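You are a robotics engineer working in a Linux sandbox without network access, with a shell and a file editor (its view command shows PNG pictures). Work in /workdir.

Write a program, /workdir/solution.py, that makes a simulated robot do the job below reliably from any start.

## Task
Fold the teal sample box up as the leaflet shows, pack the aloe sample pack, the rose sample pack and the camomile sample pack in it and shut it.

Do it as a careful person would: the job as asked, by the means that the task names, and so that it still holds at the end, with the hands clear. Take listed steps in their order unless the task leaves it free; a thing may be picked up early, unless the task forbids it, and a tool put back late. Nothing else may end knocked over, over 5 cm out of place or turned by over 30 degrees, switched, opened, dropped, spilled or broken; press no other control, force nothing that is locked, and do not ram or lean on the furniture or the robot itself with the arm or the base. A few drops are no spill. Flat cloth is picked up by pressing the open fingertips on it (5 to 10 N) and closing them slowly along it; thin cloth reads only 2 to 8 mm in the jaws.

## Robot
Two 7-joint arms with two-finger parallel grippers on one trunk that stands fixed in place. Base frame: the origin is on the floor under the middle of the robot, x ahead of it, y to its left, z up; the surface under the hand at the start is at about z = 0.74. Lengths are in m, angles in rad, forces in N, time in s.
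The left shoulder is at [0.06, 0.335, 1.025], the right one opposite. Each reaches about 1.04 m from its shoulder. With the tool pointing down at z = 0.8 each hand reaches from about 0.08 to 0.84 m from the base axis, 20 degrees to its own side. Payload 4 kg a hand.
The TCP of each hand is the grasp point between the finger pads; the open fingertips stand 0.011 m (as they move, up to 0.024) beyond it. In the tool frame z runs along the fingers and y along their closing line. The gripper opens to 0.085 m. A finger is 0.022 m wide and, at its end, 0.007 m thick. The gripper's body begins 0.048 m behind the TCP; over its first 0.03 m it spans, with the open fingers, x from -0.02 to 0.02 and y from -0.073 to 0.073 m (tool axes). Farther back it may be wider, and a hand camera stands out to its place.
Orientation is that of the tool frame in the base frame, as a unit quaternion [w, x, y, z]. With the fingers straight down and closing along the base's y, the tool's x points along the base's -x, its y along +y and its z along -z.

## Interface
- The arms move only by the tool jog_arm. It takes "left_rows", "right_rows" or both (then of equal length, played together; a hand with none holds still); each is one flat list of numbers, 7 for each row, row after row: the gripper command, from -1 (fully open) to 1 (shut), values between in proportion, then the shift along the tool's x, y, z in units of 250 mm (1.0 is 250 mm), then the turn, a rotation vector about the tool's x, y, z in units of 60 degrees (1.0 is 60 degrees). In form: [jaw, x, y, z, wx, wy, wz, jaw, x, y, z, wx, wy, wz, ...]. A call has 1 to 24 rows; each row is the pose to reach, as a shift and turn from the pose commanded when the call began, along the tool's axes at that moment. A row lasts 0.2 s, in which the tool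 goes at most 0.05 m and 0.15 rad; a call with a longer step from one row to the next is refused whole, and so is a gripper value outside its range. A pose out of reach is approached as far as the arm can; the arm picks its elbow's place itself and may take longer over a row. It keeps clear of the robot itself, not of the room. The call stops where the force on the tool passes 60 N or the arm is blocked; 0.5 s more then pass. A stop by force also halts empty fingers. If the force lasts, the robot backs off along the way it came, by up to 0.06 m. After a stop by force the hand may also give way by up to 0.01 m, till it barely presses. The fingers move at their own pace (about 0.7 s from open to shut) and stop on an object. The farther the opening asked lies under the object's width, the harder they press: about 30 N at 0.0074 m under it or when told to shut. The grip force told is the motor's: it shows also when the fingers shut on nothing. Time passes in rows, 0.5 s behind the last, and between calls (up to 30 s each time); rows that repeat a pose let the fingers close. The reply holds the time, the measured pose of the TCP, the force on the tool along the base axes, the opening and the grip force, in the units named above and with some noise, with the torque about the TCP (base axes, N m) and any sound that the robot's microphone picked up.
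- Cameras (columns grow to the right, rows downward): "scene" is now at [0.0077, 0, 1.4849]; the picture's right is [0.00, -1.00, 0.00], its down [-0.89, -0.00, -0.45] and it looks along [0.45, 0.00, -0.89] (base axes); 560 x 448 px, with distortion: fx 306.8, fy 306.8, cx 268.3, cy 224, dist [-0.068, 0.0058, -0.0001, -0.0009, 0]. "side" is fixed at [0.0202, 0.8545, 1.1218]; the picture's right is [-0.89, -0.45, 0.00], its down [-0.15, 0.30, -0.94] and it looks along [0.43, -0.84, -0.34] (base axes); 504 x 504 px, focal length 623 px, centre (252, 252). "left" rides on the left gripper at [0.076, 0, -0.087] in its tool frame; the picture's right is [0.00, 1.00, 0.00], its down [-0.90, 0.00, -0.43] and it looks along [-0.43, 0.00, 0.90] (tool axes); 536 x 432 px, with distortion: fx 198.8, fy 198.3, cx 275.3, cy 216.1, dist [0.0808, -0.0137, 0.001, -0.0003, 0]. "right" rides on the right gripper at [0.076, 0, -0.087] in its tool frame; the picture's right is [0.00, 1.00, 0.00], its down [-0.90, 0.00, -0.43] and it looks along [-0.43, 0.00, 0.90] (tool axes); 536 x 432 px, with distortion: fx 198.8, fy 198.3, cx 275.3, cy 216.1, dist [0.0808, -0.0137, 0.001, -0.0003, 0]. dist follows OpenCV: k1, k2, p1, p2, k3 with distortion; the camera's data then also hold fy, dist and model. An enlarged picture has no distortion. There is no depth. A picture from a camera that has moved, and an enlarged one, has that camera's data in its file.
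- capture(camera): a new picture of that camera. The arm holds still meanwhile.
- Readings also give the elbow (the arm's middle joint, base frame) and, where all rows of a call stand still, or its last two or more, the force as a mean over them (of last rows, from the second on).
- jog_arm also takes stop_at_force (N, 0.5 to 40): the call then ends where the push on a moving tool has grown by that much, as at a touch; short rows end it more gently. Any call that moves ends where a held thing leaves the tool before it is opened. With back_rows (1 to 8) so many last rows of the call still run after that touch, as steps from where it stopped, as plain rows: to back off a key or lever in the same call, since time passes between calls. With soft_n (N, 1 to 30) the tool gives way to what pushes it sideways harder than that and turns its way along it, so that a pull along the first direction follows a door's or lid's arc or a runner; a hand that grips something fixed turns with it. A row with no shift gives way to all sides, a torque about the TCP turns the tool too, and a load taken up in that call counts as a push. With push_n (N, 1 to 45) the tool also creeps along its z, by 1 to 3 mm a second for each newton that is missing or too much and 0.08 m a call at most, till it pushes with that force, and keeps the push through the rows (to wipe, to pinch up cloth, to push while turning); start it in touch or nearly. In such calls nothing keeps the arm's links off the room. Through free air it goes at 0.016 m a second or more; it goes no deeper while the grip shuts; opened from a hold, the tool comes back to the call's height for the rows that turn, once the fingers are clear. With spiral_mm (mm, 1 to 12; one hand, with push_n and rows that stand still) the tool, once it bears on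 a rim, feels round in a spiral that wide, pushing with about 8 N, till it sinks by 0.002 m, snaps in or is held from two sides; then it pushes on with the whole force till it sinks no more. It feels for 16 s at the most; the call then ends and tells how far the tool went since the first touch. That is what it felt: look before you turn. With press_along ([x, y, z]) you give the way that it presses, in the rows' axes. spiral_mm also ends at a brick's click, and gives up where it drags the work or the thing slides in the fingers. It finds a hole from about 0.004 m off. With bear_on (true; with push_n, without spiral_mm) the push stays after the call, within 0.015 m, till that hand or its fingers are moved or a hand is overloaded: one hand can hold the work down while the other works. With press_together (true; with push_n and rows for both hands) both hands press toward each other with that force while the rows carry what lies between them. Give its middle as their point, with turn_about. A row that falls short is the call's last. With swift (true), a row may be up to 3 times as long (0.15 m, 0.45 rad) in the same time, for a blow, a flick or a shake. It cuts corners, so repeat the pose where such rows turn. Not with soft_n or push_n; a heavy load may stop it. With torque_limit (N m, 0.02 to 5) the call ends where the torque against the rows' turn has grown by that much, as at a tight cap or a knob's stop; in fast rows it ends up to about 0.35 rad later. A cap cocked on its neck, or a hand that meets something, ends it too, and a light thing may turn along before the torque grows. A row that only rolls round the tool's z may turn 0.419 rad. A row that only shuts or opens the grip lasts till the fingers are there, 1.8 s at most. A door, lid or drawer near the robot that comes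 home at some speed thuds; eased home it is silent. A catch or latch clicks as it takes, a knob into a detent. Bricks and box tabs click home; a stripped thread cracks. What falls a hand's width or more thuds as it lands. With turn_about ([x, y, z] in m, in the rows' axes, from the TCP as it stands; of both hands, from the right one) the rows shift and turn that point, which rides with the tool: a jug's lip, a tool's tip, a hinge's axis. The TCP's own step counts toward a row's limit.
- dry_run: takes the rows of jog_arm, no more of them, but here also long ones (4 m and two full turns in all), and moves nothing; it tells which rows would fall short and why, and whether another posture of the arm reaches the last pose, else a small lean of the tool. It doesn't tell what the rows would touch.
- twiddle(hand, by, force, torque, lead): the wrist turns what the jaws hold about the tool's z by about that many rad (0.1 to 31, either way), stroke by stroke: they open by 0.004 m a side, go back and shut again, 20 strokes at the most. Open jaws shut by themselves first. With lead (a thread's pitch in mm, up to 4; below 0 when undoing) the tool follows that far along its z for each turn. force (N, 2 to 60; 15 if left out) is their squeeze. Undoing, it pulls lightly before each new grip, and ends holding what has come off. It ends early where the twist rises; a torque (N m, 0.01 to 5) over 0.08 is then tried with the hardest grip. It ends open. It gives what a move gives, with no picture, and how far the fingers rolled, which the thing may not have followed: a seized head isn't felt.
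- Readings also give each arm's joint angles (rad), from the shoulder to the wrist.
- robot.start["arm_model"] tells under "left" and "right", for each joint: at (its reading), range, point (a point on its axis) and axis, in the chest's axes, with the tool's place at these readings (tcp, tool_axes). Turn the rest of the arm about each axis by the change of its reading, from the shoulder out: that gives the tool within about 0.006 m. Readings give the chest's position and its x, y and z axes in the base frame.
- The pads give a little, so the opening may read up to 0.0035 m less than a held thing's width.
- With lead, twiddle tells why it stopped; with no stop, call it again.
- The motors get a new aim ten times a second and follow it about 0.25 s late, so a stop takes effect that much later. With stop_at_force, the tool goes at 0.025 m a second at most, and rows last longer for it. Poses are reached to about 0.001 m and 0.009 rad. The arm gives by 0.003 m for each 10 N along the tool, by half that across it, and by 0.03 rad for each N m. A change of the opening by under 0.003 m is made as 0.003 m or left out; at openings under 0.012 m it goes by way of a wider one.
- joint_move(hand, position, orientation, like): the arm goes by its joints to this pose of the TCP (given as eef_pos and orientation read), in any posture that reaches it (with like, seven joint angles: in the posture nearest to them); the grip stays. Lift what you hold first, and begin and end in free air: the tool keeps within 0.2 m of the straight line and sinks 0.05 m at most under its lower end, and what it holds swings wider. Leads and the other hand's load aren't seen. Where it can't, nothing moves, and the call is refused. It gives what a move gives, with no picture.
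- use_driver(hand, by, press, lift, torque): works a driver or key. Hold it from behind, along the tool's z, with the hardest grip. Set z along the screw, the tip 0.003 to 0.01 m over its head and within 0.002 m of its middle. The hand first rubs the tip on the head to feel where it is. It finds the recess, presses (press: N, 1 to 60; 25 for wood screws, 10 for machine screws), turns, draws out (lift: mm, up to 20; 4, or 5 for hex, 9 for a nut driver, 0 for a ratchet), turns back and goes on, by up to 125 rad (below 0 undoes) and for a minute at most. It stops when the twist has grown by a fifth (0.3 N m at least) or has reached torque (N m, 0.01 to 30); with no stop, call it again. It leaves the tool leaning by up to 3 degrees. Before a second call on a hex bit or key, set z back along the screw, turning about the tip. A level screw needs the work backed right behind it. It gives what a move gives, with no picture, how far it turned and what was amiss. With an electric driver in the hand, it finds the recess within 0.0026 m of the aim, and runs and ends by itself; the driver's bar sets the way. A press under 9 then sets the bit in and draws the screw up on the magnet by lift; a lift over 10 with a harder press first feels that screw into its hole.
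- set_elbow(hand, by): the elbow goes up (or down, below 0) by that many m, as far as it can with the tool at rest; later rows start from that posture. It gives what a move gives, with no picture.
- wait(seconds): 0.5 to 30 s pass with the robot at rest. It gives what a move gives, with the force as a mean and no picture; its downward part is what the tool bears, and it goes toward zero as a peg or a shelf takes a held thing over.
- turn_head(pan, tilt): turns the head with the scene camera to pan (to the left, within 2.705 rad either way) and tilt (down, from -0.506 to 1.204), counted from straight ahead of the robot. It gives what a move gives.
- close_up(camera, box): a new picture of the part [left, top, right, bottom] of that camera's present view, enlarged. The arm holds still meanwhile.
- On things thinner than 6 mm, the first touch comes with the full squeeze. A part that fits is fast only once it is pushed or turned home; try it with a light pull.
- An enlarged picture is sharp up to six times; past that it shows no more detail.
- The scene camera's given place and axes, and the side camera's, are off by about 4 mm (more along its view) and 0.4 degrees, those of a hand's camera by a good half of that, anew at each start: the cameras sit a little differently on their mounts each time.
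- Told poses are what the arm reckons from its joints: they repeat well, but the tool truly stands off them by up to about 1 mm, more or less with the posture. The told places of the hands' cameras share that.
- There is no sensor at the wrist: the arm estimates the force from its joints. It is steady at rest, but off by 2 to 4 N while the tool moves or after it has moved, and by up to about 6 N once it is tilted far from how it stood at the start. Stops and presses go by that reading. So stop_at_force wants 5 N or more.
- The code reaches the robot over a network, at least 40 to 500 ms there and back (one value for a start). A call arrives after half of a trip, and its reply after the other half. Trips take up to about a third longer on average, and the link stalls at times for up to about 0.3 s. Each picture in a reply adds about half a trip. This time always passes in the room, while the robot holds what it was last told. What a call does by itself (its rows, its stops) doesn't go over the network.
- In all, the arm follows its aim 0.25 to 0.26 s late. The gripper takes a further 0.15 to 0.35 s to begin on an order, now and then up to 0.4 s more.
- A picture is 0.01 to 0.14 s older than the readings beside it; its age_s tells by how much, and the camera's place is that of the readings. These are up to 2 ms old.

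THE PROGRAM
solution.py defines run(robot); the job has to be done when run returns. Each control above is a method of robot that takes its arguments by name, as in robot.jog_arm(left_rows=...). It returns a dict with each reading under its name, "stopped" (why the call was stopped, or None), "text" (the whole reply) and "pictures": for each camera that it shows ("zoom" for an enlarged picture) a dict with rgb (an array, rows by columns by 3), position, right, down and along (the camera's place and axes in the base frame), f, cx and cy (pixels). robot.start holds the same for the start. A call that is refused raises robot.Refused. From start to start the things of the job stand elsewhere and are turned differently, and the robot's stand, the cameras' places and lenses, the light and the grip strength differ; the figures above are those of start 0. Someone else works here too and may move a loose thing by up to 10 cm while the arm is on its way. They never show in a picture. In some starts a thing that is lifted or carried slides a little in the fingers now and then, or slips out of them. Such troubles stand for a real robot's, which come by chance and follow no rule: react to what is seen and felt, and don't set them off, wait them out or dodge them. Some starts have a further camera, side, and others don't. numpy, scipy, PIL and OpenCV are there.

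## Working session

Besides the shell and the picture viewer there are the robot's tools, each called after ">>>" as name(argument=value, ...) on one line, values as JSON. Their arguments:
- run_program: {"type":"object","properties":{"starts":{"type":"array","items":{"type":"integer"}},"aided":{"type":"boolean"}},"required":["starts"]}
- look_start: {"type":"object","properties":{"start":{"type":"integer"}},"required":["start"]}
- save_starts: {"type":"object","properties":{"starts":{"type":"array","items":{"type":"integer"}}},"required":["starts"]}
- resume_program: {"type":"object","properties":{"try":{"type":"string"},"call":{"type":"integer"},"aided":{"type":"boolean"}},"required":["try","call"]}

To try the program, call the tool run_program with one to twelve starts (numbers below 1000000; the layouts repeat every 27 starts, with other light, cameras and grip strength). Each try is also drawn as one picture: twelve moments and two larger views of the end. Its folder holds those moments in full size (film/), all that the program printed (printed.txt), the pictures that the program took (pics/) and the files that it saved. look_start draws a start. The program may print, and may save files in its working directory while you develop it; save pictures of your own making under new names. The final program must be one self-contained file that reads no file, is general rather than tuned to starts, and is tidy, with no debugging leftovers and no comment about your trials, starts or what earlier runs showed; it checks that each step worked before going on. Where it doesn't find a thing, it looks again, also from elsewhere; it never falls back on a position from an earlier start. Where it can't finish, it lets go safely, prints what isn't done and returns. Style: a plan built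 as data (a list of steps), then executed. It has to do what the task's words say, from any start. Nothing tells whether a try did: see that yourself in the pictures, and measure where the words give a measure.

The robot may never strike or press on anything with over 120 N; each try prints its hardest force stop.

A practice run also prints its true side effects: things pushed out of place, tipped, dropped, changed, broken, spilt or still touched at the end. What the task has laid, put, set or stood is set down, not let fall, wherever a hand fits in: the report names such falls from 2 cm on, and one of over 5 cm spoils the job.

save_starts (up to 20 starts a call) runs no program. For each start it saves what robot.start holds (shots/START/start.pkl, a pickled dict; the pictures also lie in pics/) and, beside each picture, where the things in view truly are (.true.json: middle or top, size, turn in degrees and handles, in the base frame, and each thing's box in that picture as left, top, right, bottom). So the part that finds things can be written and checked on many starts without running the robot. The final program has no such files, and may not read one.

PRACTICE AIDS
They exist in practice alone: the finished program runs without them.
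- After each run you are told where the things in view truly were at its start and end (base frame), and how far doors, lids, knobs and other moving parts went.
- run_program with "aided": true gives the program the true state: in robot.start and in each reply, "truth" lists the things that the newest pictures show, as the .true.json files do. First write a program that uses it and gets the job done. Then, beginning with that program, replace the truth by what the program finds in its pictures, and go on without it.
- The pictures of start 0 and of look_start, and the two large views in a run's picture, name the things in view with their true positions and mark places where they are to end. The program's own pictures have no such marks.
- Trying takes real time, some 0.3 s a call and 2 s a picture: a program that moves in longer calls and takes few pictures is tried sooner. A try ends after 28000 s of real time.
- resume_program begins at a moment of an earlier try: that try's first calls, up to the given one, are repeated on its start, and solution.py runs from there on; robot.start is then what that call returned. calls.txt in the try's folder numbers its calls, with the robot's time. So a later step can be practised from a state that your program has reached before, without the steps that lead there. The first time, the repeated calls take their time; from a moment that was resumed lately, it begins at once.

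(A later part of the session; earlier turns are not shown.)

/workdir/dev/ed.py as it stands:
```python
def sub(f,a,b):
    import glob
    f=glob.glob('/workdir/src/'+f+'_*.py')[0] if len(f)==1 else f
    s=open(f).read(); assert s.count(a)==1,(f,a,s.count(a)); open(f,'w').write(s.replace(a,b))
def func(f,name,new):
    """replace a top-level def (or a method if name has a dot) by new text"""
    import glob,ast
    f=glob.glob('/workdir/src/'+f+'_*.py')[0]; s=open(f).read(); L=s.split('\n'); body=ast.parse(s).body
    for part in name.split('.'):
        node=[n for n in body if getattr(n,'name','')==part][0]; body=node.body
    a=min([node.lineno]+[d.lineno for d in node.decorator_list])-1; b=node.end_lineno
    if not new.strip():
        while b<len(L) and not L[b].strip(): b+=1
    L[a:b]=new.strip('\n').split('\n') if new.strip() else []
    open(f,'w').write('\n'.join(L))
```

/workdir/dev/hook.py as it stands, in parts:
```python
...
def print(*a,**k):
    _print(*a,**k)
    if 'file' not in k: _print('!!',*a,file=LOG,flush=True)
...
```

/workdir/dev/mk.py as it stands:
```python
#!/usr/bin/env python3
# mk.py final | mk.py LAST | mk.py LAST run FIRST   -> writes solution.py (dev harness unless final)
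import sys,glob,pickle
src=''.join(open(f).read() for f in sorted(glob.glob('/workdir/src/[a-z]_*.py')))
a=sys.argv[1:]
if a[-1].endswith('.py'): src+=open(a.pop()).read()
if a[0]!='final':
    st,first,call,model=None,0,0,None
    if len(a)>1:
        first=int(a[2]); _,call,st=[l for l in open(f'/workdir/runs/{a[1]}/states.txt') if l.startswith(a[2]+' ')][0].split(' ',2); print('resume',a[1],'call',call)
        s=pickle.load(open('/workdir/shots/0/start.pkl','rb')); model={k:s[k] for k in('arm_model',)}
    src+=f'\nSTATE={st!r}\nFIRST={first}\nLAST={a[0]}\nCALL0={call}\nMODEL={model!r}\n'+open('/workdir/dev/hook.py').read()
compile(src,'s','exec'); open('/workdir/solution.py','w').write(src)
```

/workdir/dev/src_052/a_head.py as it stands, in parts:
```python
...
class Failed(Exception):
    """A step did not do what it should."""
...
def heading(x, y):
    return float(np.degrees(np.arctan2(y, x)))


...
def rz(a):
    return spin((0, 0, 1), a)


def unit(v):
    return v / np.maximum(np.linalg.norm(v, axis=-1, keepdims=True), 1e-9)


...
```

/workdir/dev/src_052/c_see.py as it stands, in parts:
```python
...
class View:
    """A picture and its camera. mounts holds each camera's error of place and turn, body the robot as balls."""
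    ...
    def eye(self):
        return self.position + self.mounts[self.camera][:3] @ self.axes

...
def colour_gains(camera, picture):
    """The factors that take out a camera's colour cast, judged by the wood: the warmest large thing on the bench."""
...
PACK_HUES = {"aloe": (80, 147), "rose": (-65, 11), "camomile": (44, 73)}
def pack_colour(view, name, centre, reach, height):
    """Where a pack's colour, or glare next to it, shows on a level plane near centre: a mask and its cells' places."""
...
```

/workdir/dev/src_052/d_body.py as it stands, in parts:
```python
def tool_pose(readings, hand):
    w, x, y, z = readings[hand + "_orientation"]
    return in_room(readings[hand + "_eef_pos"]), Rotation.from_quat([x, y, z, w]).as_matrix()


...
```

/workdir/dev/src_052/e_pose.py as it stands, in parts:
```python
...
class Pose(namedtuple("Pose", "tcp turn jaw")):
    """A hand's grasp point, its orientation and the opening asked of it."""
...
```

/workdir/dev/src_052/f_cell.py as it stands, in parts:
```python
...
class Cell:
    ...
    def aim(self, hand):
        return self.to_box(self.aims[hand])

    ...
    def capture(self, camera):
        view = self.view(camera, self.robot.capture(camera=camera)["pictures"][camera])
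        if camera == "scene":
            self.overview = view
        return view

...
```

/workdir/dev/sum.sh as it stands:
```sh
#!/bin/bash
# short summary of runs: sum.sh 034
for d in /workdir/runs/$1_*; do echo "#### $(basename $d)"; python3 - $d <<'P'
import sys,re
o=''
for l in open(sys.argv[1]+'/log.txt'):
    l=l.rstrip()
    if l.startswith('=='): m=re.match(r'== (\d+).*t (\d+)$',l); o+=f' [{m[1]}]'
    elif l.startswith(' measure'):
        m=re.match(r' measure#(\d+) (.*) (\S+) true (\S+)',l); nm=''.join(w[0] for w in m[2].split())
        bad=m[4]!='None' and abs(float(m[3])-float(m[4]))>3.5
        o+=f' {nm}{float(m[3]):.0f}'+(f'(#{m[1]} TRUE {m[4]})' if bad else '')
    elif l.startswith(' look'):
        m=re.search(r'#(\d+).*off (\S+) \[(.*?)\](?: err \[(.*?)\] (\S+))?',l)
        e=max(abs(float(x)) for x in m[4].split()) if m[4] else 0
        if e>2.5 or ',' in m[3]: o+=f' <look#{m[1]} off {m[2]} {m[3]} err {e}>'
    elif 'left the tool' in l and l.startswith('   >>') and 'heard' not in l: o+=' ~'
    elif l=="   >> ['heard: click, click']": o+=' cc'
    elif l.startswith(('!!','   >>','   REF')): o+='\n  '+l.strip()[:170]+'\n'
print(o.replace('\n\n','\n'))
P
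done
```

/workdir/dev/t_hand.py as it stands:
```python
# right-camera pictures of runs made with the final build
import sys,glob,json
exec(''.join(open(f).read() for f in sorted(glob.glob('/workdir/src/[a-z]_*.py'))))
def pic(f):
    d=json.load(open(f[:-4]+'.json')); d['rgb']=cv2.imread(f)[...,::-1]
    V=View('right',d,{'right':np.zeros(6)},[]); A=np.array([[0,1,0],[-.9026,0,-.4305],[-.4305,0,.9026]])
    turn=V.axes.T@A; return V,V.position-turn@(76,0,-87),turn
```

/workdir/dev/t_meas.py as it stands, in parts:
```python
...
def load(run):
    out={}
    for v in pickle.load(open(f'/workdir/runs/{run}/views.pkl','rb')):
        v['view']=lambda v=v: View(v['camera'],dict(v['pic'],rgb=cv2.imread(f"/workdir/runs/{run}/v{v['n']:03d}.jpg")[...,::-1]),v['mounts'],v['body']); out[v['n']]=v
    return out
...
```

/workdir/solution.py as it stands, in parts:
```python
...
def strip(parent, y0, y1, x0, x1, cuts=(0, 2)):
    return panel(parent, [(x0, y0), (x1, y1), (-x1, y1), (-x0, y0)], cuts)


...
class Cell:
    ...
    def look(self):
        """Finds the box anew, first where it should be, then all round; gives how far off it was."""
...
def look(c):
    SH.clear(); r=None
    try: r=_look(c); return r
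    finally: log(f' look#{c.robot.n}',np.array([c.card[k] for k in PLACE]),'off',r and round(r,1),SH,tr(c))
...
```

```bash
cd /workdir; python3 - <<'E'
import sys; sys.path.insert(0,'/workdir/dev')
from ed import *
func('j','offset_in_hand','''
def offset_in_hand(c, name):
    """How far the held pack's middle is from the grasp point, judged by its end under the hand's camera."""
    if c.readings["right_grip_force"] < 1.0:
        c.holds["right"] = None
        raise Failed(f"the {name} pack is not in the fingers")
    tcp, turn = tool_pose(c.readings, "right")
    mask, grid = pack_colour(c.capture("right"), name, tcp, 90, tcp[2] - 11)
    along, across, _ = cv2.split((grid - tcp) @ rz(heading(*turn[:2, 0])))
    _, patches = cv2.connectedComponents(cv2.morphologyEx(mask * (abs(across) < 24), cv2.MORPH_OPEN, np.ones((5, 5))))
    held = np.isin(patches, patches[(patches > 0) & (abs(along) < 42)])
    excess = np.percentile(along[held], 99.5) - 49 if held.sum() > 500 else 0.0
    return np.clip(excess, -18, 18) * unit(c.aim("right").turn[:2, 0])
''')
E
cat > dev/t_off.py <<'E'
import sys,types; sys.path.insert(0,'/workdir/dev')
import t_hand
from t_hand import *
from multiprocessing import Pool
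cv2.setNumThreads(1)
def old(V,name,tcp,turn):
    mask,grid=pack_colour(V,name,tcp,90,tcp[2]-11); a,b,_=((grid[mask>0]-tcp)@rz(heading(*turn[:2,0]))).T; a=a[abs(b)<22]
    return (np.percentile(a,99.5)-49 if len(a)>100 else 0),(abs(a)<40).sum()
def one(d):
    P=lambda f,k: dict(json.load(open(f[:-4]+'.json')),rgb=np.clip(cv2.imread(f)[...,::-1]*k,0,255)); out=[]; names={}
    for k in(1.,.7,1.3,1.6):
        g=colour_gains('right',P(d+'/pics/000_right.png',k))
        for f in sorted(glob.glob(d+'/pics/*right.png'))[2:]:
            if json.load(open(f[:-4]+'.json'))['position'][2]>.9: continue
            _,tcp,turn=pic(f); p=P(f,k); V=View('right',dict(p,rgb=p['rgb']*g),{'right':np.zeros(6)},[])
            if tcp[2]>65: continue
            name=names.setdefault(f,max(PACK_HUES,key=lambda n:old(V,n,tcp,turn)[1]) if k==1 else None)
            t_hand.tool_pose=lambda *a:(tcp,turn)
            c=types.SimpleNamespace(readings={'right_grip_force':4},capture=lambda _:V,aim=lambda _:Pose(tcp,np.eye(3),0))
            out.append((k,d[14:],f[-13:-10],name,round(float(offset_in_hand(c,name)[0]),1),round(float(old(V,name,tcp,turn)[0]),1)))
    return out
R=sum(Pool(6).map(one,[d for p in sys.argv[1:] for d in sorted(glob.glob(f'/workdir/runs/{p}_*'))]),[])
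for k in(1,.7,1.3,1.6):
    r=[x for x in R if x[0]==k]; print(k,len(r),'new',np.percentile([x[4] for x in r],[0,50,100]),'old bad',sum(abs(x[5])>6 for x in r),[x[1:5] for x in r if abs(x[4])>6][:5])
E
python3 dev/t_off.py 046 047 052 2>&1 | tail -5
```

```text
1 157 new [-6.3 -0.4  4.6] old bad 5 [('052_start1132', '265', 'rose', -6.3)]
0.7 157 new [-6.2 -0.4  4.6] old bad 1 [('052_start1132', '265', 'rose', -6.2), ('052_start23', '219', 'camomile', -6.2)]
1.3 157 new [-6.3 -0.3 18. ] old bad 21 [('052_start1132', '265', 'rose', -6.3), ('052_start23', '242', 'aloe', 13.3), ('052_start23', '259', 'aloe', 18.0), ('052_start23', '262', 'aloe', 13.5), ('052_start23', '279', 'aloe', 18.0)]
1.6 157 new [-18.   -0.6  18. ] old bad 40 [('052_start1132', '265', 'rose', -7.0), ('052_start1132', '268', 'rose', -7.8), ('052_start23', '219', 'camomile', -7.6), ('052_start23', '239', 'aloe', -18.0), ('052_start23', '242', 'aloe', 13.3)]
```

```bash
cd /workdir && (dev/sum.sh 047; dev/sum.sh 052) > /tmp/s.txt; python3 - <<'E'
import re,collections
t=open('/tmp/s.txt').read(); d=collections.defaultdict(list)
for run in t.split('####')[1:]:
    for st,body in re.findall(r'\[(\d+)\]((?:(?!\[\d+\]).)*)',run,re.S):
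        for k,v in dict(re.findall(r' ([a-z]{1,3})(-?\d+)',body)).items(): d[st+k].append(int(v))
print({k:(min(v),max(v)) for k,v in d.items()})
print(collections.Counter(l.strip()[:70] for l in t.split('\n') if l.strip().startswith(('>>','!!','REF'))), re.findall(r'<look[^>]*>',t)[:5])
E
python3 dev/mk.py final; awk 'length>120' solution.py | wc -l; python3 -m pyflakes solution.py 2>&1 | head -3; grep -c "truth\|open(" solution.py; rm -rf dev/src_053; cp -r src dev/src_053
```

```text
{'2ns': (78, 92), '2nfe': (-32, -22), '3fs': (76, 90), '3fbe': (-32, -22), '4nfe': (74, 80), '5ffe': (77, 78), '6fw': (47, 52), '10nbe': (92, 96), '11fbe': (92, 95), '12bw': (36, 38), '15bw': (-2, 4), '15nw': (88, 94), '16bw': (-2, 0), '16fw': (88, 94), '17bw': (34, 36), '17f': (46, 50), '21bw': (33, 38), '21l': (95, 98), '21f': (67, 86)}
Counter({'!! done to 21': 16, '!! Not right yet: fold the near side up': 9, '!! Could not pack the camomile sample pack: the looks do not agree on ': 4, '!! Not right yet: pack the aloe sample pack': 4, '!! NOT DONE 18 pack the camomile sample pack': 1, '!! NOT DONE 19 pack the aloe sample pack': 1}) ['<look#21 off 27.1 0.18, 0.99, 0.94 err 0>', '<look#269 off 20.1 0.31, 0.98, 0.95 err 0>']
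0
python3.13: No module named pyflakes
0
```

>>> run_program(starts=[1203,1232,1261,1290,1319,1348,1377,1406,1435,1464,1494,1530])

```text
start 1203: the program ran to its end; ended at 490 s after 256 calls; force stops 0; side effects: none; picture: runs/053_start1203/film.png
truly, at the start (base frame, m): teal sample box middle [0.495, 0.142, 0.741], turned 18.0 degrees; aloe sample pack middle [0.416, -0.169, 0.752], turned -91.0 degrees; teal sample box inside top [0.494, 0.143, 0.743], turned 18.0 degrees; rose sample pack middle [0.5, -0.105, 0.752], turned -95.0 degrees; camomile sample pack middle [0.592, -0.144, 0.752], turned -103.0 degrees; teal sample box back wall middle [0.459, 0.247, 0.741], turned to -0.0 degrees (shut 90.0, open 0.0); teal sample box right back ear middle [0.579, 0.287, 0.741], turned to 0.0 degrees (shut 90.0, open 0.0); teal sample box lid middle [0.426, 0.348, 0.741], turned to 0.0 degrees (shut 90.0, open 0.0); teal sample box right side middle [0.614, 0.182, 0.741], turned to 0.0 degrees (shut 90.0, open 0.0); teal sample box left back ear middle [0.34, 0.207, 0.741], turned to 0.0 degrees (shut 90.0, open 0.0); teal sample box right lid wing middle [0.535, 0.388, 0.741], turned to 0.0 degrees (shut 90.0, open 0.0); teal sample box left side middle [0.375, 0.102, 0.741], turned to 0.0 degrees (shut 90.0, open 0.0); teal sample box left lid wing middle [0.315, 0.314, 0.741], turned to 0.0 degrees (shut 90.0, open 0.0); teal sample box front wall middle [0.53, 0.036, 0.741], turned to -0.0 degrees (shut 90.0, open 0.0); teal sample box right front ear middle [0.65, 0.075, 0.741], turned to -0.0 degrees (shut 90.0, open 0.0); teal sample box left front ear middle [0.411, -0.005, 0.741], turned to -0.0 degrees (shut 90.0, open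 0.0)
truly, at the end (base frame, m): teal sample box middle [0.439, 0.118, 0.741], turned 0.0 degrees; aloe sample pack middle [0.413, 0.079, 0.754]; teal sample box inside top [0.439, 0.12, 0.743], turned 0.0 degrees; rose sample pack middle [0.411, 0.157, 0.754]; camomile sample pack middle [0.497, 0.12, 0.754]; teal sample box wall top middle [0.44, 0.035, 0.791], turned to 87.1 degrees (shut 90.0, open 0.0); teal sample box front wall middle [0.44, 0.031, 0.766], turned to 89.4 degrees (shut 90.0, open 0.0); teal sample box inner wall middle [0.44, 0.038, 0.767], turned to 92.1 degrees (shut 90.0, open 0.0); teal sample box lid flap middle [0.44, 0.043, 0.767], turned to 86.0 degrees (shut 90.0, open 0.0); teal sample box back wall middle [0.439, 0.206, 0.766], turned to 87.5 degrees (shut 90.0, open 0.0); teal sample box right front ear middle [0.512, 0.035, 0.766], turned to 89.6 degrees (shut 90.0, open 0.0); teal sample box left front ear middle [0.368, 0.034, 0.766], turned to 89.6 degrees (shut 90.0, open 0.0); teal sample box left back ear middle [0.365, 0.201, 0.766], turned to 89.4 degrees (shut 90.0, open 0.0); teal sample box right back ear middle [0.513, 0.202, 0.766], turned to 89.4 degrees (shut 90.0, open 0.0); teal sample box lid middle [0.439, 0.125, 0.789], turned to 93.7 degrees (shut 90.0, open 0.0); teal sample box right lid wing middle [0.536, 0.123, 0.77], turned to 92.1 degrees (shut 90.0, open 0.0)
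truly, parts that move: teal sample box back wall turns from 90 (shut) to 0 (open) degrees: -0 at the start, -0 to 90.6 on the way, 87.5 at the end; teal sample box right back ear turns from 90 (shut) to 0 (open) degrees: 0 at the start, -45.5 to 152.3 on the way, 89.4 at the end; teal sample box lid turns from 90 (shut) to 0 (open) degrees: 0 at the start, -2.3 to 93.7 on the way, 93.7 at the end; teal sample box right side turns from 90 (shut) to 0 (open) degrees: 0 at the start, 0 to 151.4 on the way, 90.1 at the end; teal sample box left back ear turns from 90 (shut) to 0 (open) degrees: 0 at the start, -43.1 to 139.2 on the way, 89.4 at the end; teal sample box right lid wing turns from 90 (shut) to 0 (open) degrees: 0 at the start, -0.1 to 163 on the way, 92.1 at the end; teal sample box left side turns from 90 (shut) to 0 (open) degrees: 0 at the start, 0 to 150.7 on the way, 89.9 at the end; teal sample box left lid wing turns from 90 (shut) to 0 (open) degrees: 0 at the start, 0 to 162.9 on the way, 92.2 at the end
The box is folded, packed and shut.

start 1232: the program ran to its end; ended at 515 s after 252 calls; force stops 0; side effects: none; picture: runs/053_start1232/film.png
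truly, at the start (base frame, m): teal sample box middle [0.357, 0.067, 0.741], turned -1.0 degrees; aloe sample pack middle [0.272, -0.222, 0.752], turned -78.0 degrees; teal sample box inside top [0.357, 0.069, 0.743], turned -1.0 degrees; rose sample pack middle [0.383, -0.219, 0.752], turned -62.0 degrees; camomile sample pack middle [0.525, -0.226, 0.752], turned -106.0 degrees; sample box leaflet middle [0.723, 0.091, 0.873], turned -91.0 degrees; teal sample box right back ear middle [0.485, 0.176, 0.741], turned to 0.0 degrees (shut 90.0, open 0.0); teal sample box right side middle [0.483, 0.065, 0.741], turned to 0.0 degrees (shut 90.0, open 0.0); teal sample box right lid wing middle [0.476, 0.286, 0.741], turned to 0.0 degrees (shut 90.0, open 0.0); teal sample box back wall middle [0.359, 0.179, 0.741], turned to -0.0 degrees (shut 90.0, open 0.0); teal sample box right front ear middle [0.481, -0.047, 0.741], turned to -0.0 degrees (shut 90.0, open 0.0); teal sample box lid middle [0.36, 0.285, 0.741], turned to 0.0 degrees (shut 90.0, open 0.0); teal sample box front wall middle [0.355, -0.044, 0.741], turned to -0.0 degrees (shut 90.0, open 0.0); teal sample box inner wall middle [0.355, -0.099, 0.741], turned to -0.0 degrees (shut 90.0, open 0.0); teal sample box wall top middle [0.355, -0.072, 0.741], turned to -0.0 degrees (shut 90.0, open 0.0); teal sample box left back ear middle [0.233, 0.18, 0.741], turned to 0.0 degrees (shut 90.0, open 0.0)
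truly, at the end (base frame, m): teal sample box middle [0.432, 0.123, 0.741], turned 1.0 degrees; aloe sample pack middle [0.408, 0.085, 0.754]; teal sample box inside top [0.432, 0.125, 0.743], turned 1.0 degrees; rose sample pack middle [0.404, 0.164, 0.754]; camomile sample pack middle [0.49, 0.125, 0.754]; teal sample box wall top middle [0.434, 0.04, 0.791], turned to 88.4 degrees (shut 90.0, open 0.0); teal sample box front wall middle [0.434, 0.036, 0.766], turned to 89.4 degrees (shut 90.0, open 0.0); teal sample box inner wall middle [0.434, 0.044, 0.767], turned to 90.8 degrees (shut 90.0, open 0.0); teal sample box lid flap middle [0.433, 0.048, 0.769], turned to 86.5 degrees (shut 90.0, open 0.0); teal sample box back wall middle [0.431, 0.211, 0.766], turned to 87.4 degrees (shut 90.0, open 0.0); teal sample box right front ear middle [0.506, 0.041, 0.766], turned to 89.6 degrees (shut 90.0, open 0.0); teal sample box left front ear middle [0.361, 0.039, 0.766], turned to 89.6 degrees (shut 90.0, open 0.0); teal sample box left back ear middle [0.357, 0.206, 0.766], turned to 89.4 degrees (shut 90.0, open 0.0); teal sample box right back ear middle [0.505, 0.208, 0.766], turned to 89.4 degrees (shut 90.0, open 0.0); teal sample box lid middle [0.432, 0.13, 0.79], turned to 93.2 degrees (shut 90.0, open 0.0); teal sample box right lid wing middle [0.529, 0.129, 0.771], turned to 90.6 degrees (shut 90.0, open 0.0)
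truly, parts that move: teal sample box right back ear turns from 90 (shut) to 0 (open) degrees: 0 at the start, -54 to 151.6 on the way, 89.4 at the end; teal sample box right side turns from 90 (shut) to 0 (open) degrees: 0 at the start, 0 to 153.7 on the way, 89.9 at the end; teal sample box right lid wing turns from 90 (shut) to 0 (open) degrees: 0 at the start, 0 to 160.2 on the way, 90.6 at the end; teal sample box back wall turns from 90 (shut) to 0 (open) degrees: -0 at the start, -0.1 to 90.6 on the way, 87.4 at the end; teal sample box right front ear turns from 90 (shut) to 0 (open) degrees: -0 at the start, -54 to 127.7 on the way, 89.6 at the end; teal sample box lid turns from 90 (shut) to 0 (open) degrees: 0 at the start, -2.3 to 93.2 on the way, 93.2 at the end; teal sample box front wall turns from 90 (shut) to 0 (open) degrees: -0 at the start, -0 to 90.5 on the way, 89.4 at the end; teal sample box inner wall turns from 90 (shut) to 0 (open) degrees: -0 at the start, -0 to 109.1 on the way, 90.8 at the end
The box is folded, packed and shut.

start 1261: the program ran to its end; ended at 514 s after 269 calls; force stops 0; side effects: none; picture: runs/053_start1261/film.png
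truly, at the start (base frame, m): teal sample box middle [0.468, 0.191, 0.741], turned -15.0 degrees; aloe sample pack middle [0.379, -0.073, 0.752], turned -84.0 degrees; teal sample box inside top [0.468, 0.193, 0.743], turned -15.0 degrees; rose sample pack middle [0.486, -0.153, 0.752], turned -91.0 degrees; camomile sample pack middle [0.64, -0.032, 0.752], turned -78.0 degrees; teal sample box back wall middle [0.497, 0.299, 0.741], turned to -0.0 degrees (shut 90.0, open 0.0); teal sample box right back ear middle [0.618, 0.265, 0.741], turned to 0.0 degrees (shut 90.0, open 0.0); teal sample box lid middle [0.525, 0.401, 0.741], turned to 0.0 degrees (shut 90.0, open 0.0); teal sample box left back ear middle [0.375, 0.331, 0.741], turned to 0.0 degrees (shut 90.0, open 0.0); teal sample box right side middle [0.59, 0.158, 0.741], turned to 0.0 degrees (shut 90.0, open 0.0); teal sample box right lid wing middle [0.637, 0.374, 0.741], turned to 0.0 degrees (shut 90.0, open 0.0); teal sample box left side middle [0.346, 0.224, 0.741], turned to 0.0 degrees (shut 90.0, open 0.0); teal sample box left lid wing middle [0.413, 0.435, 0.741], turned to 0.0 degrees (shut 90.0, open 0.0); teal sample box front wall middle [0.439, 0.084, 0.741], turned to -0.0 degrees (shut 90.0, open 0.0); teal sample box inner wall middle [0.424, 0.031, 0.741], turned to -0.0 degrees (shut 90.0, open 0.0); teal sample box lid flap middle [0.551, 0.499, 0.741], turned to 0.0 degrees (shut 90.0, open 0.0)
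truly, at the end (base frame, m): teal sample box middle [0.439, 0.121, 0.741], turned -2.0 degrees; aloe sample pack middle [0.415, 0.086, 0.754]; teal sample box inside top [0.439, 0.122, 0.743], turned -2.0 degrees; rose sample pack middle [0.415, 0.162, 0.754]; camomile sample pack middle [0.498, 0.124, 0.754]; teal sample box wall top middle [0.436, 0.037, 0.791], turned to 86.7 degrees (shut 90.0, open 0.0); teal sample box front wall middle [0.436, 0.034, 0.766], turned to 89.4 degrees (shut 90.0, open 0.0); teal sample box inner wall middle [0.436, 0.041, 0.767], turned to 92.4 degrees (shut 90.0, open 0.0); teal sample box lid flap middle [0.437, 0.046, 0.768], turned to 86.5 degrees (shut 90.0, open 0.0); teal sample box back wall middle [0.442, 0.208, 0.766], turned to 87.5 degrees (shut 90.0, open 0.0); teal sample box left front ear middle [0.364, 0.04, 0.766], turned to 89.6 degrees (shut 90.0, open 0.0); teal sample box right front ear middle [0.509, 0.035, 0.766], turned to 89.6 degrees (shut 90.0, open 0.0); teal sample box left back ear middle [0.368, 0.207, 0.766], turned to 89.4 degrees (shut 90.0, open 0.0); teal sample box right back ear middle [0.516, 0.201, 0.766], turned to 89.4 degrees (shut 90.0, open 0.0); teal sample box lid middle [0.44, 0.128, 0.789], turned to 93.2 degrees (shut 90.0, open 0.0); teal sample box left lid wing middle [0.343, 0.128, 0.77], turned to 92.2 degrees (shut 90.0, open 0.0)
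truly, parts that move: teal sample box back wall turns from 90 (shut) to 0 (open) degrees: -0 at the start, -0 to 90.6 on the way, 87.5 at the end; teal sample box right back ear turns from 90 (shut) to 0 (open) degrees: 0 at the start, -51.1 to 152.6 on the way, 89.4 at the end; teal sample box lid turns from 90 (shut) to 0 (open) degrees: 0 at the start, -2.3 to 93.2 on the way, 93.2 at the end; teal sample box left back ear turns from 90 (shut) to 0 (open) degrees: 0 at the start, -54.1 to 137 on the way, 89.4 at the end; teal sample box right side turns from 90 (shut) to 0 (open) degrees: 0 at the start, 0 to 152.9 on the way, 90 at the end; teal sample box right lid wing turns from 90 (shut) to 0 (open) degrees: 0 at the start, -0.3 to 160.4 on the way, 90.7 at the end; teal sample box left side turns from 90 (shut) to 0 (open) degrees: 0 at the start, 0 to 153.5 on the way, 89.9 at the end; teal sample box left lid wing turns from 90 (shut) to 0 (open) degrees: 0 at the start, 0 to 163.1 on the way, 92.2 at the end
Not right yet: fold the near side up
The box is folded, packed and shut.

start 1290: the program ran to its end; ended at 482 s after 248 calls; force stops 0; side effects: none; picture: runs/053_start1290/film.png
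truly, at the start (base frame, m): teal sample box middle [0.565, 0.119, 0.741], turned -8.0 degrees; aloe sample pack middle [0.373, -0.203, 0.752], turned -77.0 degrees; teal sample box inside top [0.565, 0.121, 0.743], turned -8.0 degrees; rose sample pack middle [0.46, -0.176, 0.752], turned -86.0 degrees; camomile sample pack middle [0.63, -0.178, 0.752], turned -81.0 degrees; teal sample box left side middle [0.44, 0.136, 0.741], turned to 0.0 degrees (shut 90.0, open 0.0); teal sample box left front ear middle [0.425, 0.024, 0.741], turned to -0.0 degrees (shut 90.0, open 0.0); teal sample box front wall middle [0.55, 0.009, 0.741], turned to -0.0 degrees (shut 90.0, open 0.0); teal sample box wall top middle [0.546, -0.019, 0.741], turned to -0.0 degrees (shut 90.0, open 0.0); teal sample box left back ear middle [0.455, 0.245, 0.741], turned to 0.0 degrees (shut 90.0, open 0.0); teal sample box inner wall middle [0.543, -0.046, 0.741], turned to -0.0 degrees (shut 90.0, open 0.0); teal sample box back wall middle [0.58, 0.229, 0.741], turned to -0.0 degrees (shut 90.0, open 0.0); teal sample box right side middle [0.69, 0.102, 0.741], turned to 0.0 degrees (shut 90.0, open 0.0); teal sample box right front ear middle [0.675, -0.009, 0.741], turned to -0.0 degrees (shut 90.0, open 0.0); teal sample box left lid wing middle [0.479, 0.353, 0.741], turned to 0.0 degrees (shut 90.0, open 0.0); teal sample box right back ear middle [0.704, 0.212, 0.741], turned to 0.0 degrees (shut 90.0, open 0.0)
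truly, at the end (base frame, m): teal sample box middle [0.442, 0.122, 0.741], turned 1.0 degrees; aloe sample pack middle [0.417, 0.087, 0.754]; teal sample box inside top [0.442, 0.124, 0.743], turned 1.0 degrees; rose sample pack middle [0.413, 0.164, 0.754]; camomile sample pack middle [0.498, 0.125, 0.754]; teal sample box wall top middle [0.443, 0.039, 0.791], turned to 89.9 degrees (shut 90.0, open 0.0); teal sample box front wall middle [0.443, 0.035, 0.766], turned to 89.4 degrees (shut 90.0, open 0.0); teal sample box inner wall middle [0.443, 0.042, 0.766], turned to 89.3 degrees (shut 90.0, open 0.0); teal sample box lid flap middle [0.443, 0.047, 0.768], turned to 86.2 degrees (shut 90.0, open 0.0); teal sample box back wall middle [0.441, 0.21, 0.766], turned to 87.5 degrees (shut 90.0, open 0.0); teal sample box right front ear middle [0.515, 0.04, 0.766], turned to 89.6 degrees (shut 90.0, open 0.0); teal sample box left front ear middle [0.371, 0.038, 0.766], turned to 89.6 degrees (shut 90.0, open 0.0); teal sample box left back ear middle [0.367, 0.205, 0.766], turned to 89.4 degrees (shut 90.0, open 0.0); teal sample box right back ear middle [0.515, 0.206, 0.766], turned to 89.4 degrees (shut 90.0, open 0.0); teal sample box lid middle [0.442, 0.129, 0.789], turned to 93.4 degrees (shut 90.0, open 0.0); teal sample box right lid wing middle [0.539, 0.127, 0.77], turned to 91.2 degrees (shut 90.0, open 0.0)
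truly, parts that move: teal sample box left side turns from 90 (shut) to 0 (open) degrees: 0 at the start, 0 to 151.7 on the way, 89.7 at the end; teal sample box left front ear turns from 90 (shut) to 0 (open) degrees: -0 at the start, -47.2 to 125.9 on the way, 89.6 at the end; teal sample box front wall turns from 90 (shut) to 0 (open) degrees: -0 at the start, -0 to 90.6 on the way, 89.4 at the end; teal sample box wall top turns from 90 (shut) to 0 (open) degrees: -0 at the start, -0 to 98.6 on the way, 89.9 at the end; teal sample box left back ear turns from 90 (shut) to 0 (open) degrees: 0 at the start, -47.1 to 152.6 on the way, 89.4 at the end; teal sample box inner wall turns from 90 (shut) to 0 (open) degrees: -0 at the start, -0 to 109 on the way, 89.3 at the end; teal sample box back wall turns from 90 (shut) to 0 (open) degrees: -0 at the start, -0 to 90.6 on the way, 87.5 at the end; teal sample box right side turns from 90 (shut) to 0 (open) degrees: 0 at the start, 0 to 149.9 on the way, 89.9 at the end
The box is folded, packed and shut.

start 1319: the program ran to its end; ended at 484 s after 254 calls; force stops 0; side effects: none; picture: runs/053_start1319/film.png
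truly, at the start (base frame, m): teal sample box middle [0.462, 0.136, 0.741], turned -26.0 degrees; aloe sample pack middle [0.388, -0.213, 0.752], turned -68.0 degrees; teal sample box inside top [0.462, 0.137, 0.743], turned -26.0 degrees; rose sample pack middle [0.498, -0.17, 0.752], turned -68.0 degrees; camomile sample pack middle [0.677, -0.106, 0.752], turned -74.0 degrees; teal sample box left side middle [0.348, 0.191, 0.741], turned to 0.0 degrees (shut 90.0, open 0.0); teal sample box back wall middle [0.51, 0.235, 0.741], turned to -0.0 degrees (shut 90.0, open 0.0); teal sample box front wall middle [0.413, 0.036, 0.741], turned to -0.0 degrees (shut 90.0, open 0.0); teal sample box wall top middle [0.4, 0.011, 0.741], turned to -0.0 degrees (shut 90.0, open 0.0); teal sample box left back ear middle [0.397, 0.29, 0.741], turned to 0.0 degrees (shut 90.0, open 0.0); teal sample box left front ear middle [0.299, 0.09, 0.741], turned to -0.0 degrees (shut 90.0, open 0.0); teal sample box right side middle [0.575, 0.08, 0.741], turned to 0.0 degrees (shut 90.0, open 0.0); teal sample box right front ear middle [0.525, -0.021, 0.741], turned to -0.0 degrees (shut 90.0, open 0.0); teal sample box inner wall middle [0.388, -0.014, 0.741], turned to -0.0 degrees (shut 90.0, open 0.0); teal sample box right back ear middle [0.623, 0.18, 0.741], turned to 0.0 degrees (shut 90.0, open 0.0); teal sample box lid middle [0.557, 0.331, 0.741], turned to 0.0 degrees (shut 90.0, open 0.0)
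truly, at the end (base frame, m): teal sample box middle [0.439, 0.128, 0.741], turned -1.0 degrees; aloe sample pack middle [0.413, 0.094, 0.754]; teal sample box inside top [0.439, 0.13, 0.743], turned -1.0 degrees; rose sample pack middle [0.413, 0.17, 0.754]; camomile sample pack middle [0.497, 0.131, 0.754]; teal sample box wall top middle [0.437, 0.045, 0.791], turned to 87.7 degrees (shut 90.0, open 0.0); teal sample box front wall middle [0.437, 0.042, 0.766], turned to 89.4 degrees (shut 90.0, open 0.0); teal sample box inner wall middle [0.437, 0.049, 0.767], turned to 91.5 degrees (shut 90.0, open 0.0); teal sample box lid flap middle [0.437, 0.053, 0.768], turned to 86.5 degrees (shut 90.0, open 0.0); teal sample box back wall middle [0.44, 0.216, 0.766], turned to 87.4 degrees (shut 90.0, open 0.0); teal sample box left front ear middle [0.365, 0.046, 0.766], turned to 89.6 degrees (shut 90.0, open 0.0); teal sample box right front ear middle [0.509, 0.044, 0.766], turned to 89.6 degrees (shut 90.0, open 0.0); teal sample box left back ear middle [0.366, 0.213, 0.766], turned to 89.4 degrees (shut 90.0, open 0.0); teal sample box right back ear middle [0.514, 0.211, 0.766], turned to 89.4 degrees (shut 90.0, open 0.0); teal sample box lid middle [0.439, 0.136, 0.79], turned to 93.2 degrees (shut 90.0, open 0.0); teal sample box left lid wing middle [0.342, 0.134, 0.77], turned to 91.7 degrees (shut 90.0, open 0.0)
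truly, parts that move: teal sample box left side turns from 90 (shut) to 0 (open) degrees: 0 at the start, 0 to 150.2 on the way, 89.7 at the end; teal sample box back wall turns from 90 (shut) to 0 (open) degrees: -0 at the start, -0.5 to 90.6 on the way, 87.4 at the end; teal sample box front wall turns from 90 (shut) to 0 (open) degrees: -0 at the start, -0 to 90.5 on the way, 89.4 at the end; teal sample box wall top turns from 90 (shut) to 0 (open) degrees: -0 at the start, -0 to 98.4 on the way, 87.7 at the end; teal sample box left back ear turns from 90 (shut) to 0 (open) degrees: 0 at the start, -41.4 to 152.9 on the way, 89.4 at the end; teal sample box left front ear turns from 90 (shut) to 0 (open) degrees: -0 at the start, -41.4 to 126.2 on the way, 89.6 at the end; teal sample box right side turns from 90 (shut) to 0 (open) degrees: 0 at the start, 0 to 151 on the way, 89.8 at the end; teal sample box right front ear turns from 90 (shut) to 0 (open) degrees: -0 at the start, -44.1 to 127.2 on the way, 89.6 at the end
The box is folded, packed and shut.

start 1348: the program ran to its end; ended at 593 s after 250 calls; force stops 0; side effects: none; picture: runs/053_start1348/film.png
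truly, at the start (base frame, m): teal sample box middle [0.425, 0.104, 0.741], turned 27.0 degrees; aloe sample pack middle [0.274, -0.19, 0.752], turned -69.0 degrees; teal sample box inside top [0.424, 0.106, 0.743], turned 27.0 degrees; rose sample pack middle [0.404, -0.18, 0.752], turned -105.0 degrees; camomile sample pack middle [0.5, -0.196, 0.752], turned -95.0 degrees; teal sample box inner wall middle [0.5, -0.044, 0.741], turned to -0.0 degrees (shut 90.0, open 0.0); teal sample box wall top middle [0.488, -0.02, 0.741], turned to -0.0 degrees (shut 90.0, open 0.0); teal sample box left front ear middle [0.363, -0.053, 0.741], turned to -0.0 degrees (shut 90.0, open 0.0); teal sample box right side middle [0.537, 0.162, 0.741], turned to 0.0 degrees (shut 90.0, open 0.0); teal sample box back wall middle [0.374, 0.204, 0.741], turned to -0.0 degrees (shut 90.0, open 0.0); teal sample box front wall middle [0.475, 0.005, 0.741], turned to -0.0 degrees (shut 90.0, open 0.0); teal sample box right back ear middle [0.487, 0.26, 0.741], turned to 0.0 degrees (shut 90.0, open 0.0); teal sample box left side middle [0.312, 0.047, 0.741], turned to 0.0 degrees (shut 90.0, open 0.0); teal sample box right front ear middle [0.588, 0.061, 0.741], turned to -0.0 degrees (shut 90.0, open 0.0); teal sample box left back ear middle [0.262, 0.146, 0.741], turned to 0.0 degrees (shut 90.0, open 0.0); sample box leaflet middle [0.734, 0.118, 0.873], turned -93.0 degrees
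truly, at the end (base frame, m): teal sample box middle [0.432, 0.124, 0.741], turned 1.0 degrees; aloe sample pack middle [0.405, 0.087, 0.754]; teal sample box inside top [0.432, 0.125, 0.743], turned 1.0 degrees; rose sample pack middle [0.404, 0.164, 0.754]; camomile sample pack middle [0.488, 0.128, 0.754]; teal sample box wall top middle [0.433, 0.04, 0.791], turned to 89.4 degrees (shut 90.0, open 0.0); teal sample box front wall middle [0.433, 0.037, 0.766], turned to 89.4 degrees (shut 90.0, open 0.0); teal sample box inner wall middle [0.433, 0.044, 0.767], turned to 89.7 degrees (shut 90.0, open 0.0); teal sample box lid flap middle [0.433, 0.048, 0.767], turned to 86.0 degrees (shut 90.0, open 0.0); teal sample box back wall middle [0.43, 0.211, 0.766], turned to 87.5 degrees (shut 90.0, open 0.0); teal sample box left front ear middle [0.36, 0.039, 0.766], turned to 89.6 degrees (shut 90.0, open 0.0); teal sample box right front ear middle [0.505, 0.041, 0.766], turned to 89.6 degrees (shut 90.0, open 0.0); teal sample box left back ear middle [0.356, 0.206, 0.766], turned to 89.4 degrees (shut 90.0, open 0.0); teal sample box right back ear middle [0.504, 0.208, 0.766], turned to 89.4 degrees (shut 90.0, open 0.0); teal sample box lid middle [0.431, 0.131, 0.789], turned to 93.7 degrees (shut 90.0, open 0.0); teal sample box left lid wing middle [0.336, 0.127, 0.77], turned to 94.0 degrees (shut 90.0, open 0.0)
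truly, parts that move: teal sample box inner wall turns from 90 (shut) to 0 (open) degrees: -0 at the start, -0 to 108.7 on the way, 89.7 at the end; teal sample box wall top turns from 90 (shut) to 0 (open) degrees: -0 at the start, -0 to 98.6 on the way, 89.4 at the end; teal sample box left front ear turns from 90 (shut) to 0 (open) degrees: -0 at the start, -47.1 to 127.4 on the way, 89.6 at the end; teal sample box right side turns from 90 (shut) to 0 (open) degrees: 0 at the start, 0 to 152.1 on the way, 89.9 at the end; teal sample box back wall turns from 90 (shut) to 0 (open) degrees: -0 at the start, -0 to 90.6 on the way, 87.5 at the end; teal sample box front wall turns from 90 (shut) to 0 (open) degrees: -0 at the start, -0 to 90.6 on the way, 89.4 at the end; teal sample box right back ear turns from 90 (shut) to 0 (open) degrees: 0 at the start, -48.4 to 151.7 on the way, 89.4 at the end; teal sample box left side turns from 90 (shut) to 0 (open) degrees: 0 at the start, 0 to 151.7 on the way, 89.6 at the end
The box is folded, packed and shut.

start 1377: the program ran to its end; ended at 571 s after 253 calls; force stops 0; side effects: none; picture: runs/053_start1377/film.png
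truly, at the start (base frame, m): teal sample box middle [0.426, 0.095, 0.741], turned 8.0 degrees; aloe sample pack middle [0.295, -0.163, 0.752], turned -79.0 degrees; teal sample box inside top [0.425, 0.097, 0.743], turned 8.0 degrees; rose sample pack middle [0.403, -0.243, 0.752], turned -70.0 degrees; camomile sample pack middle [0.51, -0.224, 0.752], turned -65.0 degrees; teal sample box right side middle [0.551, 0.112, 0.741], turned to 0.0 degrees (shut 90.0, open 0.0); sample box leaflet middle [0.71, 0.014, 0.873], turned -99.0 degrees; teal sample box right back ear middle [0.536, 0.222, 0.741], turned to 0.0 degrees (shut 90.0, open 0.0); teal sample box right front ear middle [0.566, 0.001, 0.741], turned to -0.0 degrees (shut 90.0, open 0.0); teal sample box back wall middle [0.411, 0.206, 0.741], turned to -0.0 degrees (shut 90.0, open 0.0); teal sample box front wall middle [0.441, -0.015, 0.741], turned to -0.0 degrees (shut 90.0, open 0.0); teal sample box wall top middle [0.444, -0.043, 0.741], turned to -0.0 degrees (shut 90.0, open 0.0); teal sample box inner wall middle [0.448, -0.07, 0.741], turned to -0.0 degrees (shut 90.0, open 0.0); teal sample box right lid wing middle [0.511, 0.329, 0.741], turned to 0.0 degrees (shut 90.0, open 0.0); teal sample box left side middle [0.301, 0.078, 0.741], turned to 0.0 degrees (shut 90.0, open 0.0); teal sample box lid middle [0.396, 0.311, 0.741], turned to 0.0 degrees (shut 90.0, open 0.0)
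truly, at the end (base frame, m): teal sample box middle [0.43, 0.121, 0.741], turned 0.0 degrees; aloe sample pack middle [0.404, 0.088, 0.754]; teal sample box inside top [0.43, 0.123, 0.743], turned 0.0 degrees; rose sample pack middle [0.402, 0.163, 0.754]; camomile sample pack middle [0.488, 0.125, 0.754]; teal sample box wall top middle [0.43, 0.037, 0.791], turned to 88.5 degrees (shut 90.0, open 0.0); teal sample box front wall middle [0.43, 0.034, 0.766], turned to 89.4 degrees (shut 90.0, open 0.0); teal sample box inner wall middle [0.43, 0.041, 0.767], turned to 90.7 degrees (shut 90.0, open 0.0); teal sample box lid flap middle [0.43, 0.046, 0.767], turned to 86.2 degrees (shut 90.0, open 0.0); teal sample box back wall middle [0.43, 0.209, 0.766], turned to 87.5 degrees (shut 90.0, open 0.0); teal sample box right front ear middle [0.502, 0.038, 0.766], turned to 89.6 degrees (shut 90.0, open 0.0); teal sample box left front ear middle [0.358, 0.037, 0.766], turned to 89.6 degrees (shut 90.0, open 0.0); teal sample box left back ear middle [0.356, 0.204, 0.766], turned to 89.4 degrees (shut 90.0, open 0.0); teal sample box right back ear middle [0.504, 0.205, 0.766], turned to 89.4 degrees (shut 90.0, open 0.0); teal sample box lid middle [0.43, 0.128, 0.789], turned to 93.5 degrees (shut 90.0, open 0.0); teal sample box right lid wing middle [0.527, 0.125, 0.77], turned to 90.6 degrees (shut 90.0, open 0.0)
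truly, parts that move: teal sample box right side turns from 90 (shut) to 0 (open) degrees: 0 at the start, 0 to 153.7 on the way, 89.9 at the end; teal sample box right back ear turns from 90 (shut) to 0 (open) degrees: 0 at the start, -54.1 to 151.3 on the way, 89.4 at the end; teal sample box right front ear turns from 90 (shut) to 0 (open) degrees: -0 at the start, -54.2 to 127.8 on the way, 89.6 at the end; teal sample box back wall turns from 90 (shut) to 0 (open) degrees: -0 at the start, -0.1 to 90.6 on the way, 87.5 at the end; teal sample box front wall turns from 90 (shut) to 0 (open) degrees: -0 at the start, -0 to 90.5 on the way, 89.4 at the end; teal sample box wall top turns from 90 (shut) to 0 (open) degrees: -0 at the start, -0 to 98.4 on the way, 88.5 at the end; teal sample box inner wall turns from 90 (shut) to 0 (open) degrees: -0 at the start, -0 to 106.6 on the way, 90.7 at the end; teal sample box right lid wing turns from 90 (shut) to 0 (open) degrees: 0 at the start, -0.2 to 159.6 on the way, 90.6 at the end
The box is folded, packed and shut.

start 1406: the program ran to its end; ended at 535 s after 253 calls; force stops 0; side effects: none; picture: runs/053_start1406/film.png
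truly, at the start (base frame, m): teal sample box middle [0.5, 0.101, 0.741], turned 12.0 degrees; aloe sample pack middle [0.41, -0.193, 0.752], turned -70.0 degrees; teal sample box inside top [0.5, 0.103, 0.743], turned 12.0 degrees; rose sample pack middle [0.515, -0.188, 0.752], turned -98.0 degrees; camomile sample pack middle [0.652, -0.14, 0.752], turned -62.0 degrees; teal sample box inner wall middle [0.535, -0.062, 0.741], turned to -0.0 degrees (shut 90.0, open 0.0); teal sample box left side middle [0.377, 0.075, 0.741], turned to 0.0 degrees (shut 90.0, open 0.0); teal sample box back wall middle [0.477, 0.21, 0.741], turned to -0.0 degrees (shut 90.0, open 0.0); teal sample box left back ear middle [0.354, 0.183, 0.741], turned to 0.0 degrees (shut 90.0, open 0.0); teal sample box wall top middle [0.529, -0.035, 0.741], turned to -0.0 degrees (shut 90.0, open 0.0); teal sample box front wall middle [0.523, -0.008, 0.741], turned to -0.0 degrees (shut 90.0, open 0.0); teal sample box left front ear middle [0.401, -0.035, 0.741], turned to -0.0 degrees (shut 90.0, open 0.0); teal sample box right side middle [0.624, 0.127, 0.741], turned to 0.0 degrees (shut 90.0, open 0.0); teal sample box right back ear middle [0.6, 0.236, 0.741], turned to 0.0 degrees (shut 90.0, open 0.0); teal sample box lid middle [0.455, 0.313, 0.741], turned to 0.0 degrees (shut 90.0, open 0.0); teal sample box left lid wing middle [0.34, 0.292, 0.741], turned to 0.0 degrees (shut 90.0, open 0.0)
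truly, at the end (base frame, m): teal sample box middle [0.439, 0.123, 0.741], turned 1.0 degrees; aloe sample pack middle [0.413, 0.085, 0.754]; teal sample box inside top [0.439, 0.125, 0.743], turned 1.0 degrees; rose sample pack middle [0.407, 0.162, 0.754]; camomile sample pack middle [0.495, 0.125, 0.754]; teal sample box wall top middle [0.441, 0.04, 0.791], turned to 85.8 degrees (shut 90.0, open 0.0); teal sample box front wall middle [0.441, 0.037, 0.766], turned to 89.4 degrees (shut 90.0, open 0.0); teal sample box inner wall middle [0.441, 0.044, 0.767], turned to 93.3 degrees (shut 90.0, open 0.0); teal sample box back wall middle [0.437, 0.211, 0.766], turned to 87.4 degrees (shut 90.0, open 0.0); teal sample box lid flap middle [0.441, 0.048, 0.77], turned to 86.9 degrees (shut 90.0, open 0.0); teal sample box right front ear middle [0.514, 0.042, 0.766], turned to 89.6 degrees (shut 90.0, open 0.0); teal sample box left front ear middle [0.369, 0.038, 0.766], turned to 89.6 degrees (shut 90.0, open 0.0); teal sample box left back ear middle [0.364, 0.205, 0.766], turned to 89.4 degrees (shut 90.0, open 0.0); teal sample box right back ear middle [0.512, 0.208, 0.766], turned to 89.4 degrees (shut 90.0, open 0.0); teal sample box lid middle [0.439, 0.131, 0.79], turned to 92.7 degrees (shut 90.0, open 0.0); teal sample box right lid wing middle [0.536, 0.129, 0.771], turned to 90.9 degrees (shut 90.0, open 0.0)
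truly, parts that move: teal sample box inner wall turns from 90 (shut) to 0 (open) degrees: -0 at the start, -0 to 108.9 on the way, 93.3 at the end; teal sample box left side turns from 90 (shut) to 0 (open) degrees: 0 at the start, 0 to 151.1 on the way, 90.2 at the end; teal sample box back wall turns from 90 (shut) to 0 (open) degrees: -0 at the start, -0.1 to 90.6 on the way, 87.4 at the end; teal sample box left back ear turns from 90 (shut) to 0 (open) degrees: 0 at the start, -44.7 to 152.5 on the way, 89.4 at the end; teal sample box wall top turns from 90 (shut) to 0 (open) degrees: -0 at the start, -0 to 98.6 on the way, 85.8 at the end; teal sample box front wall turns from 90 (shut) to 0 (open) degrees: -0 at the start, -0 to 90.6 on the way, 89.4 at the end; teal sample box left front ear turns from 90 (shut) to 0 (open) degrees: -0 at the start, -44.7 to 126 on the way, 89.6 at the end; teal sample box right side turns from 90 (shut) to 0 (open) degrees: 0 at the start, 0 to 151.1 on the way, 89.8 at the end
The box is folded, packed and shut.

start 1435: the program ran to its end; ended at 477 s after 252 calls; force stops 0; side effects: none; picture: runs/053_start1435/film.png
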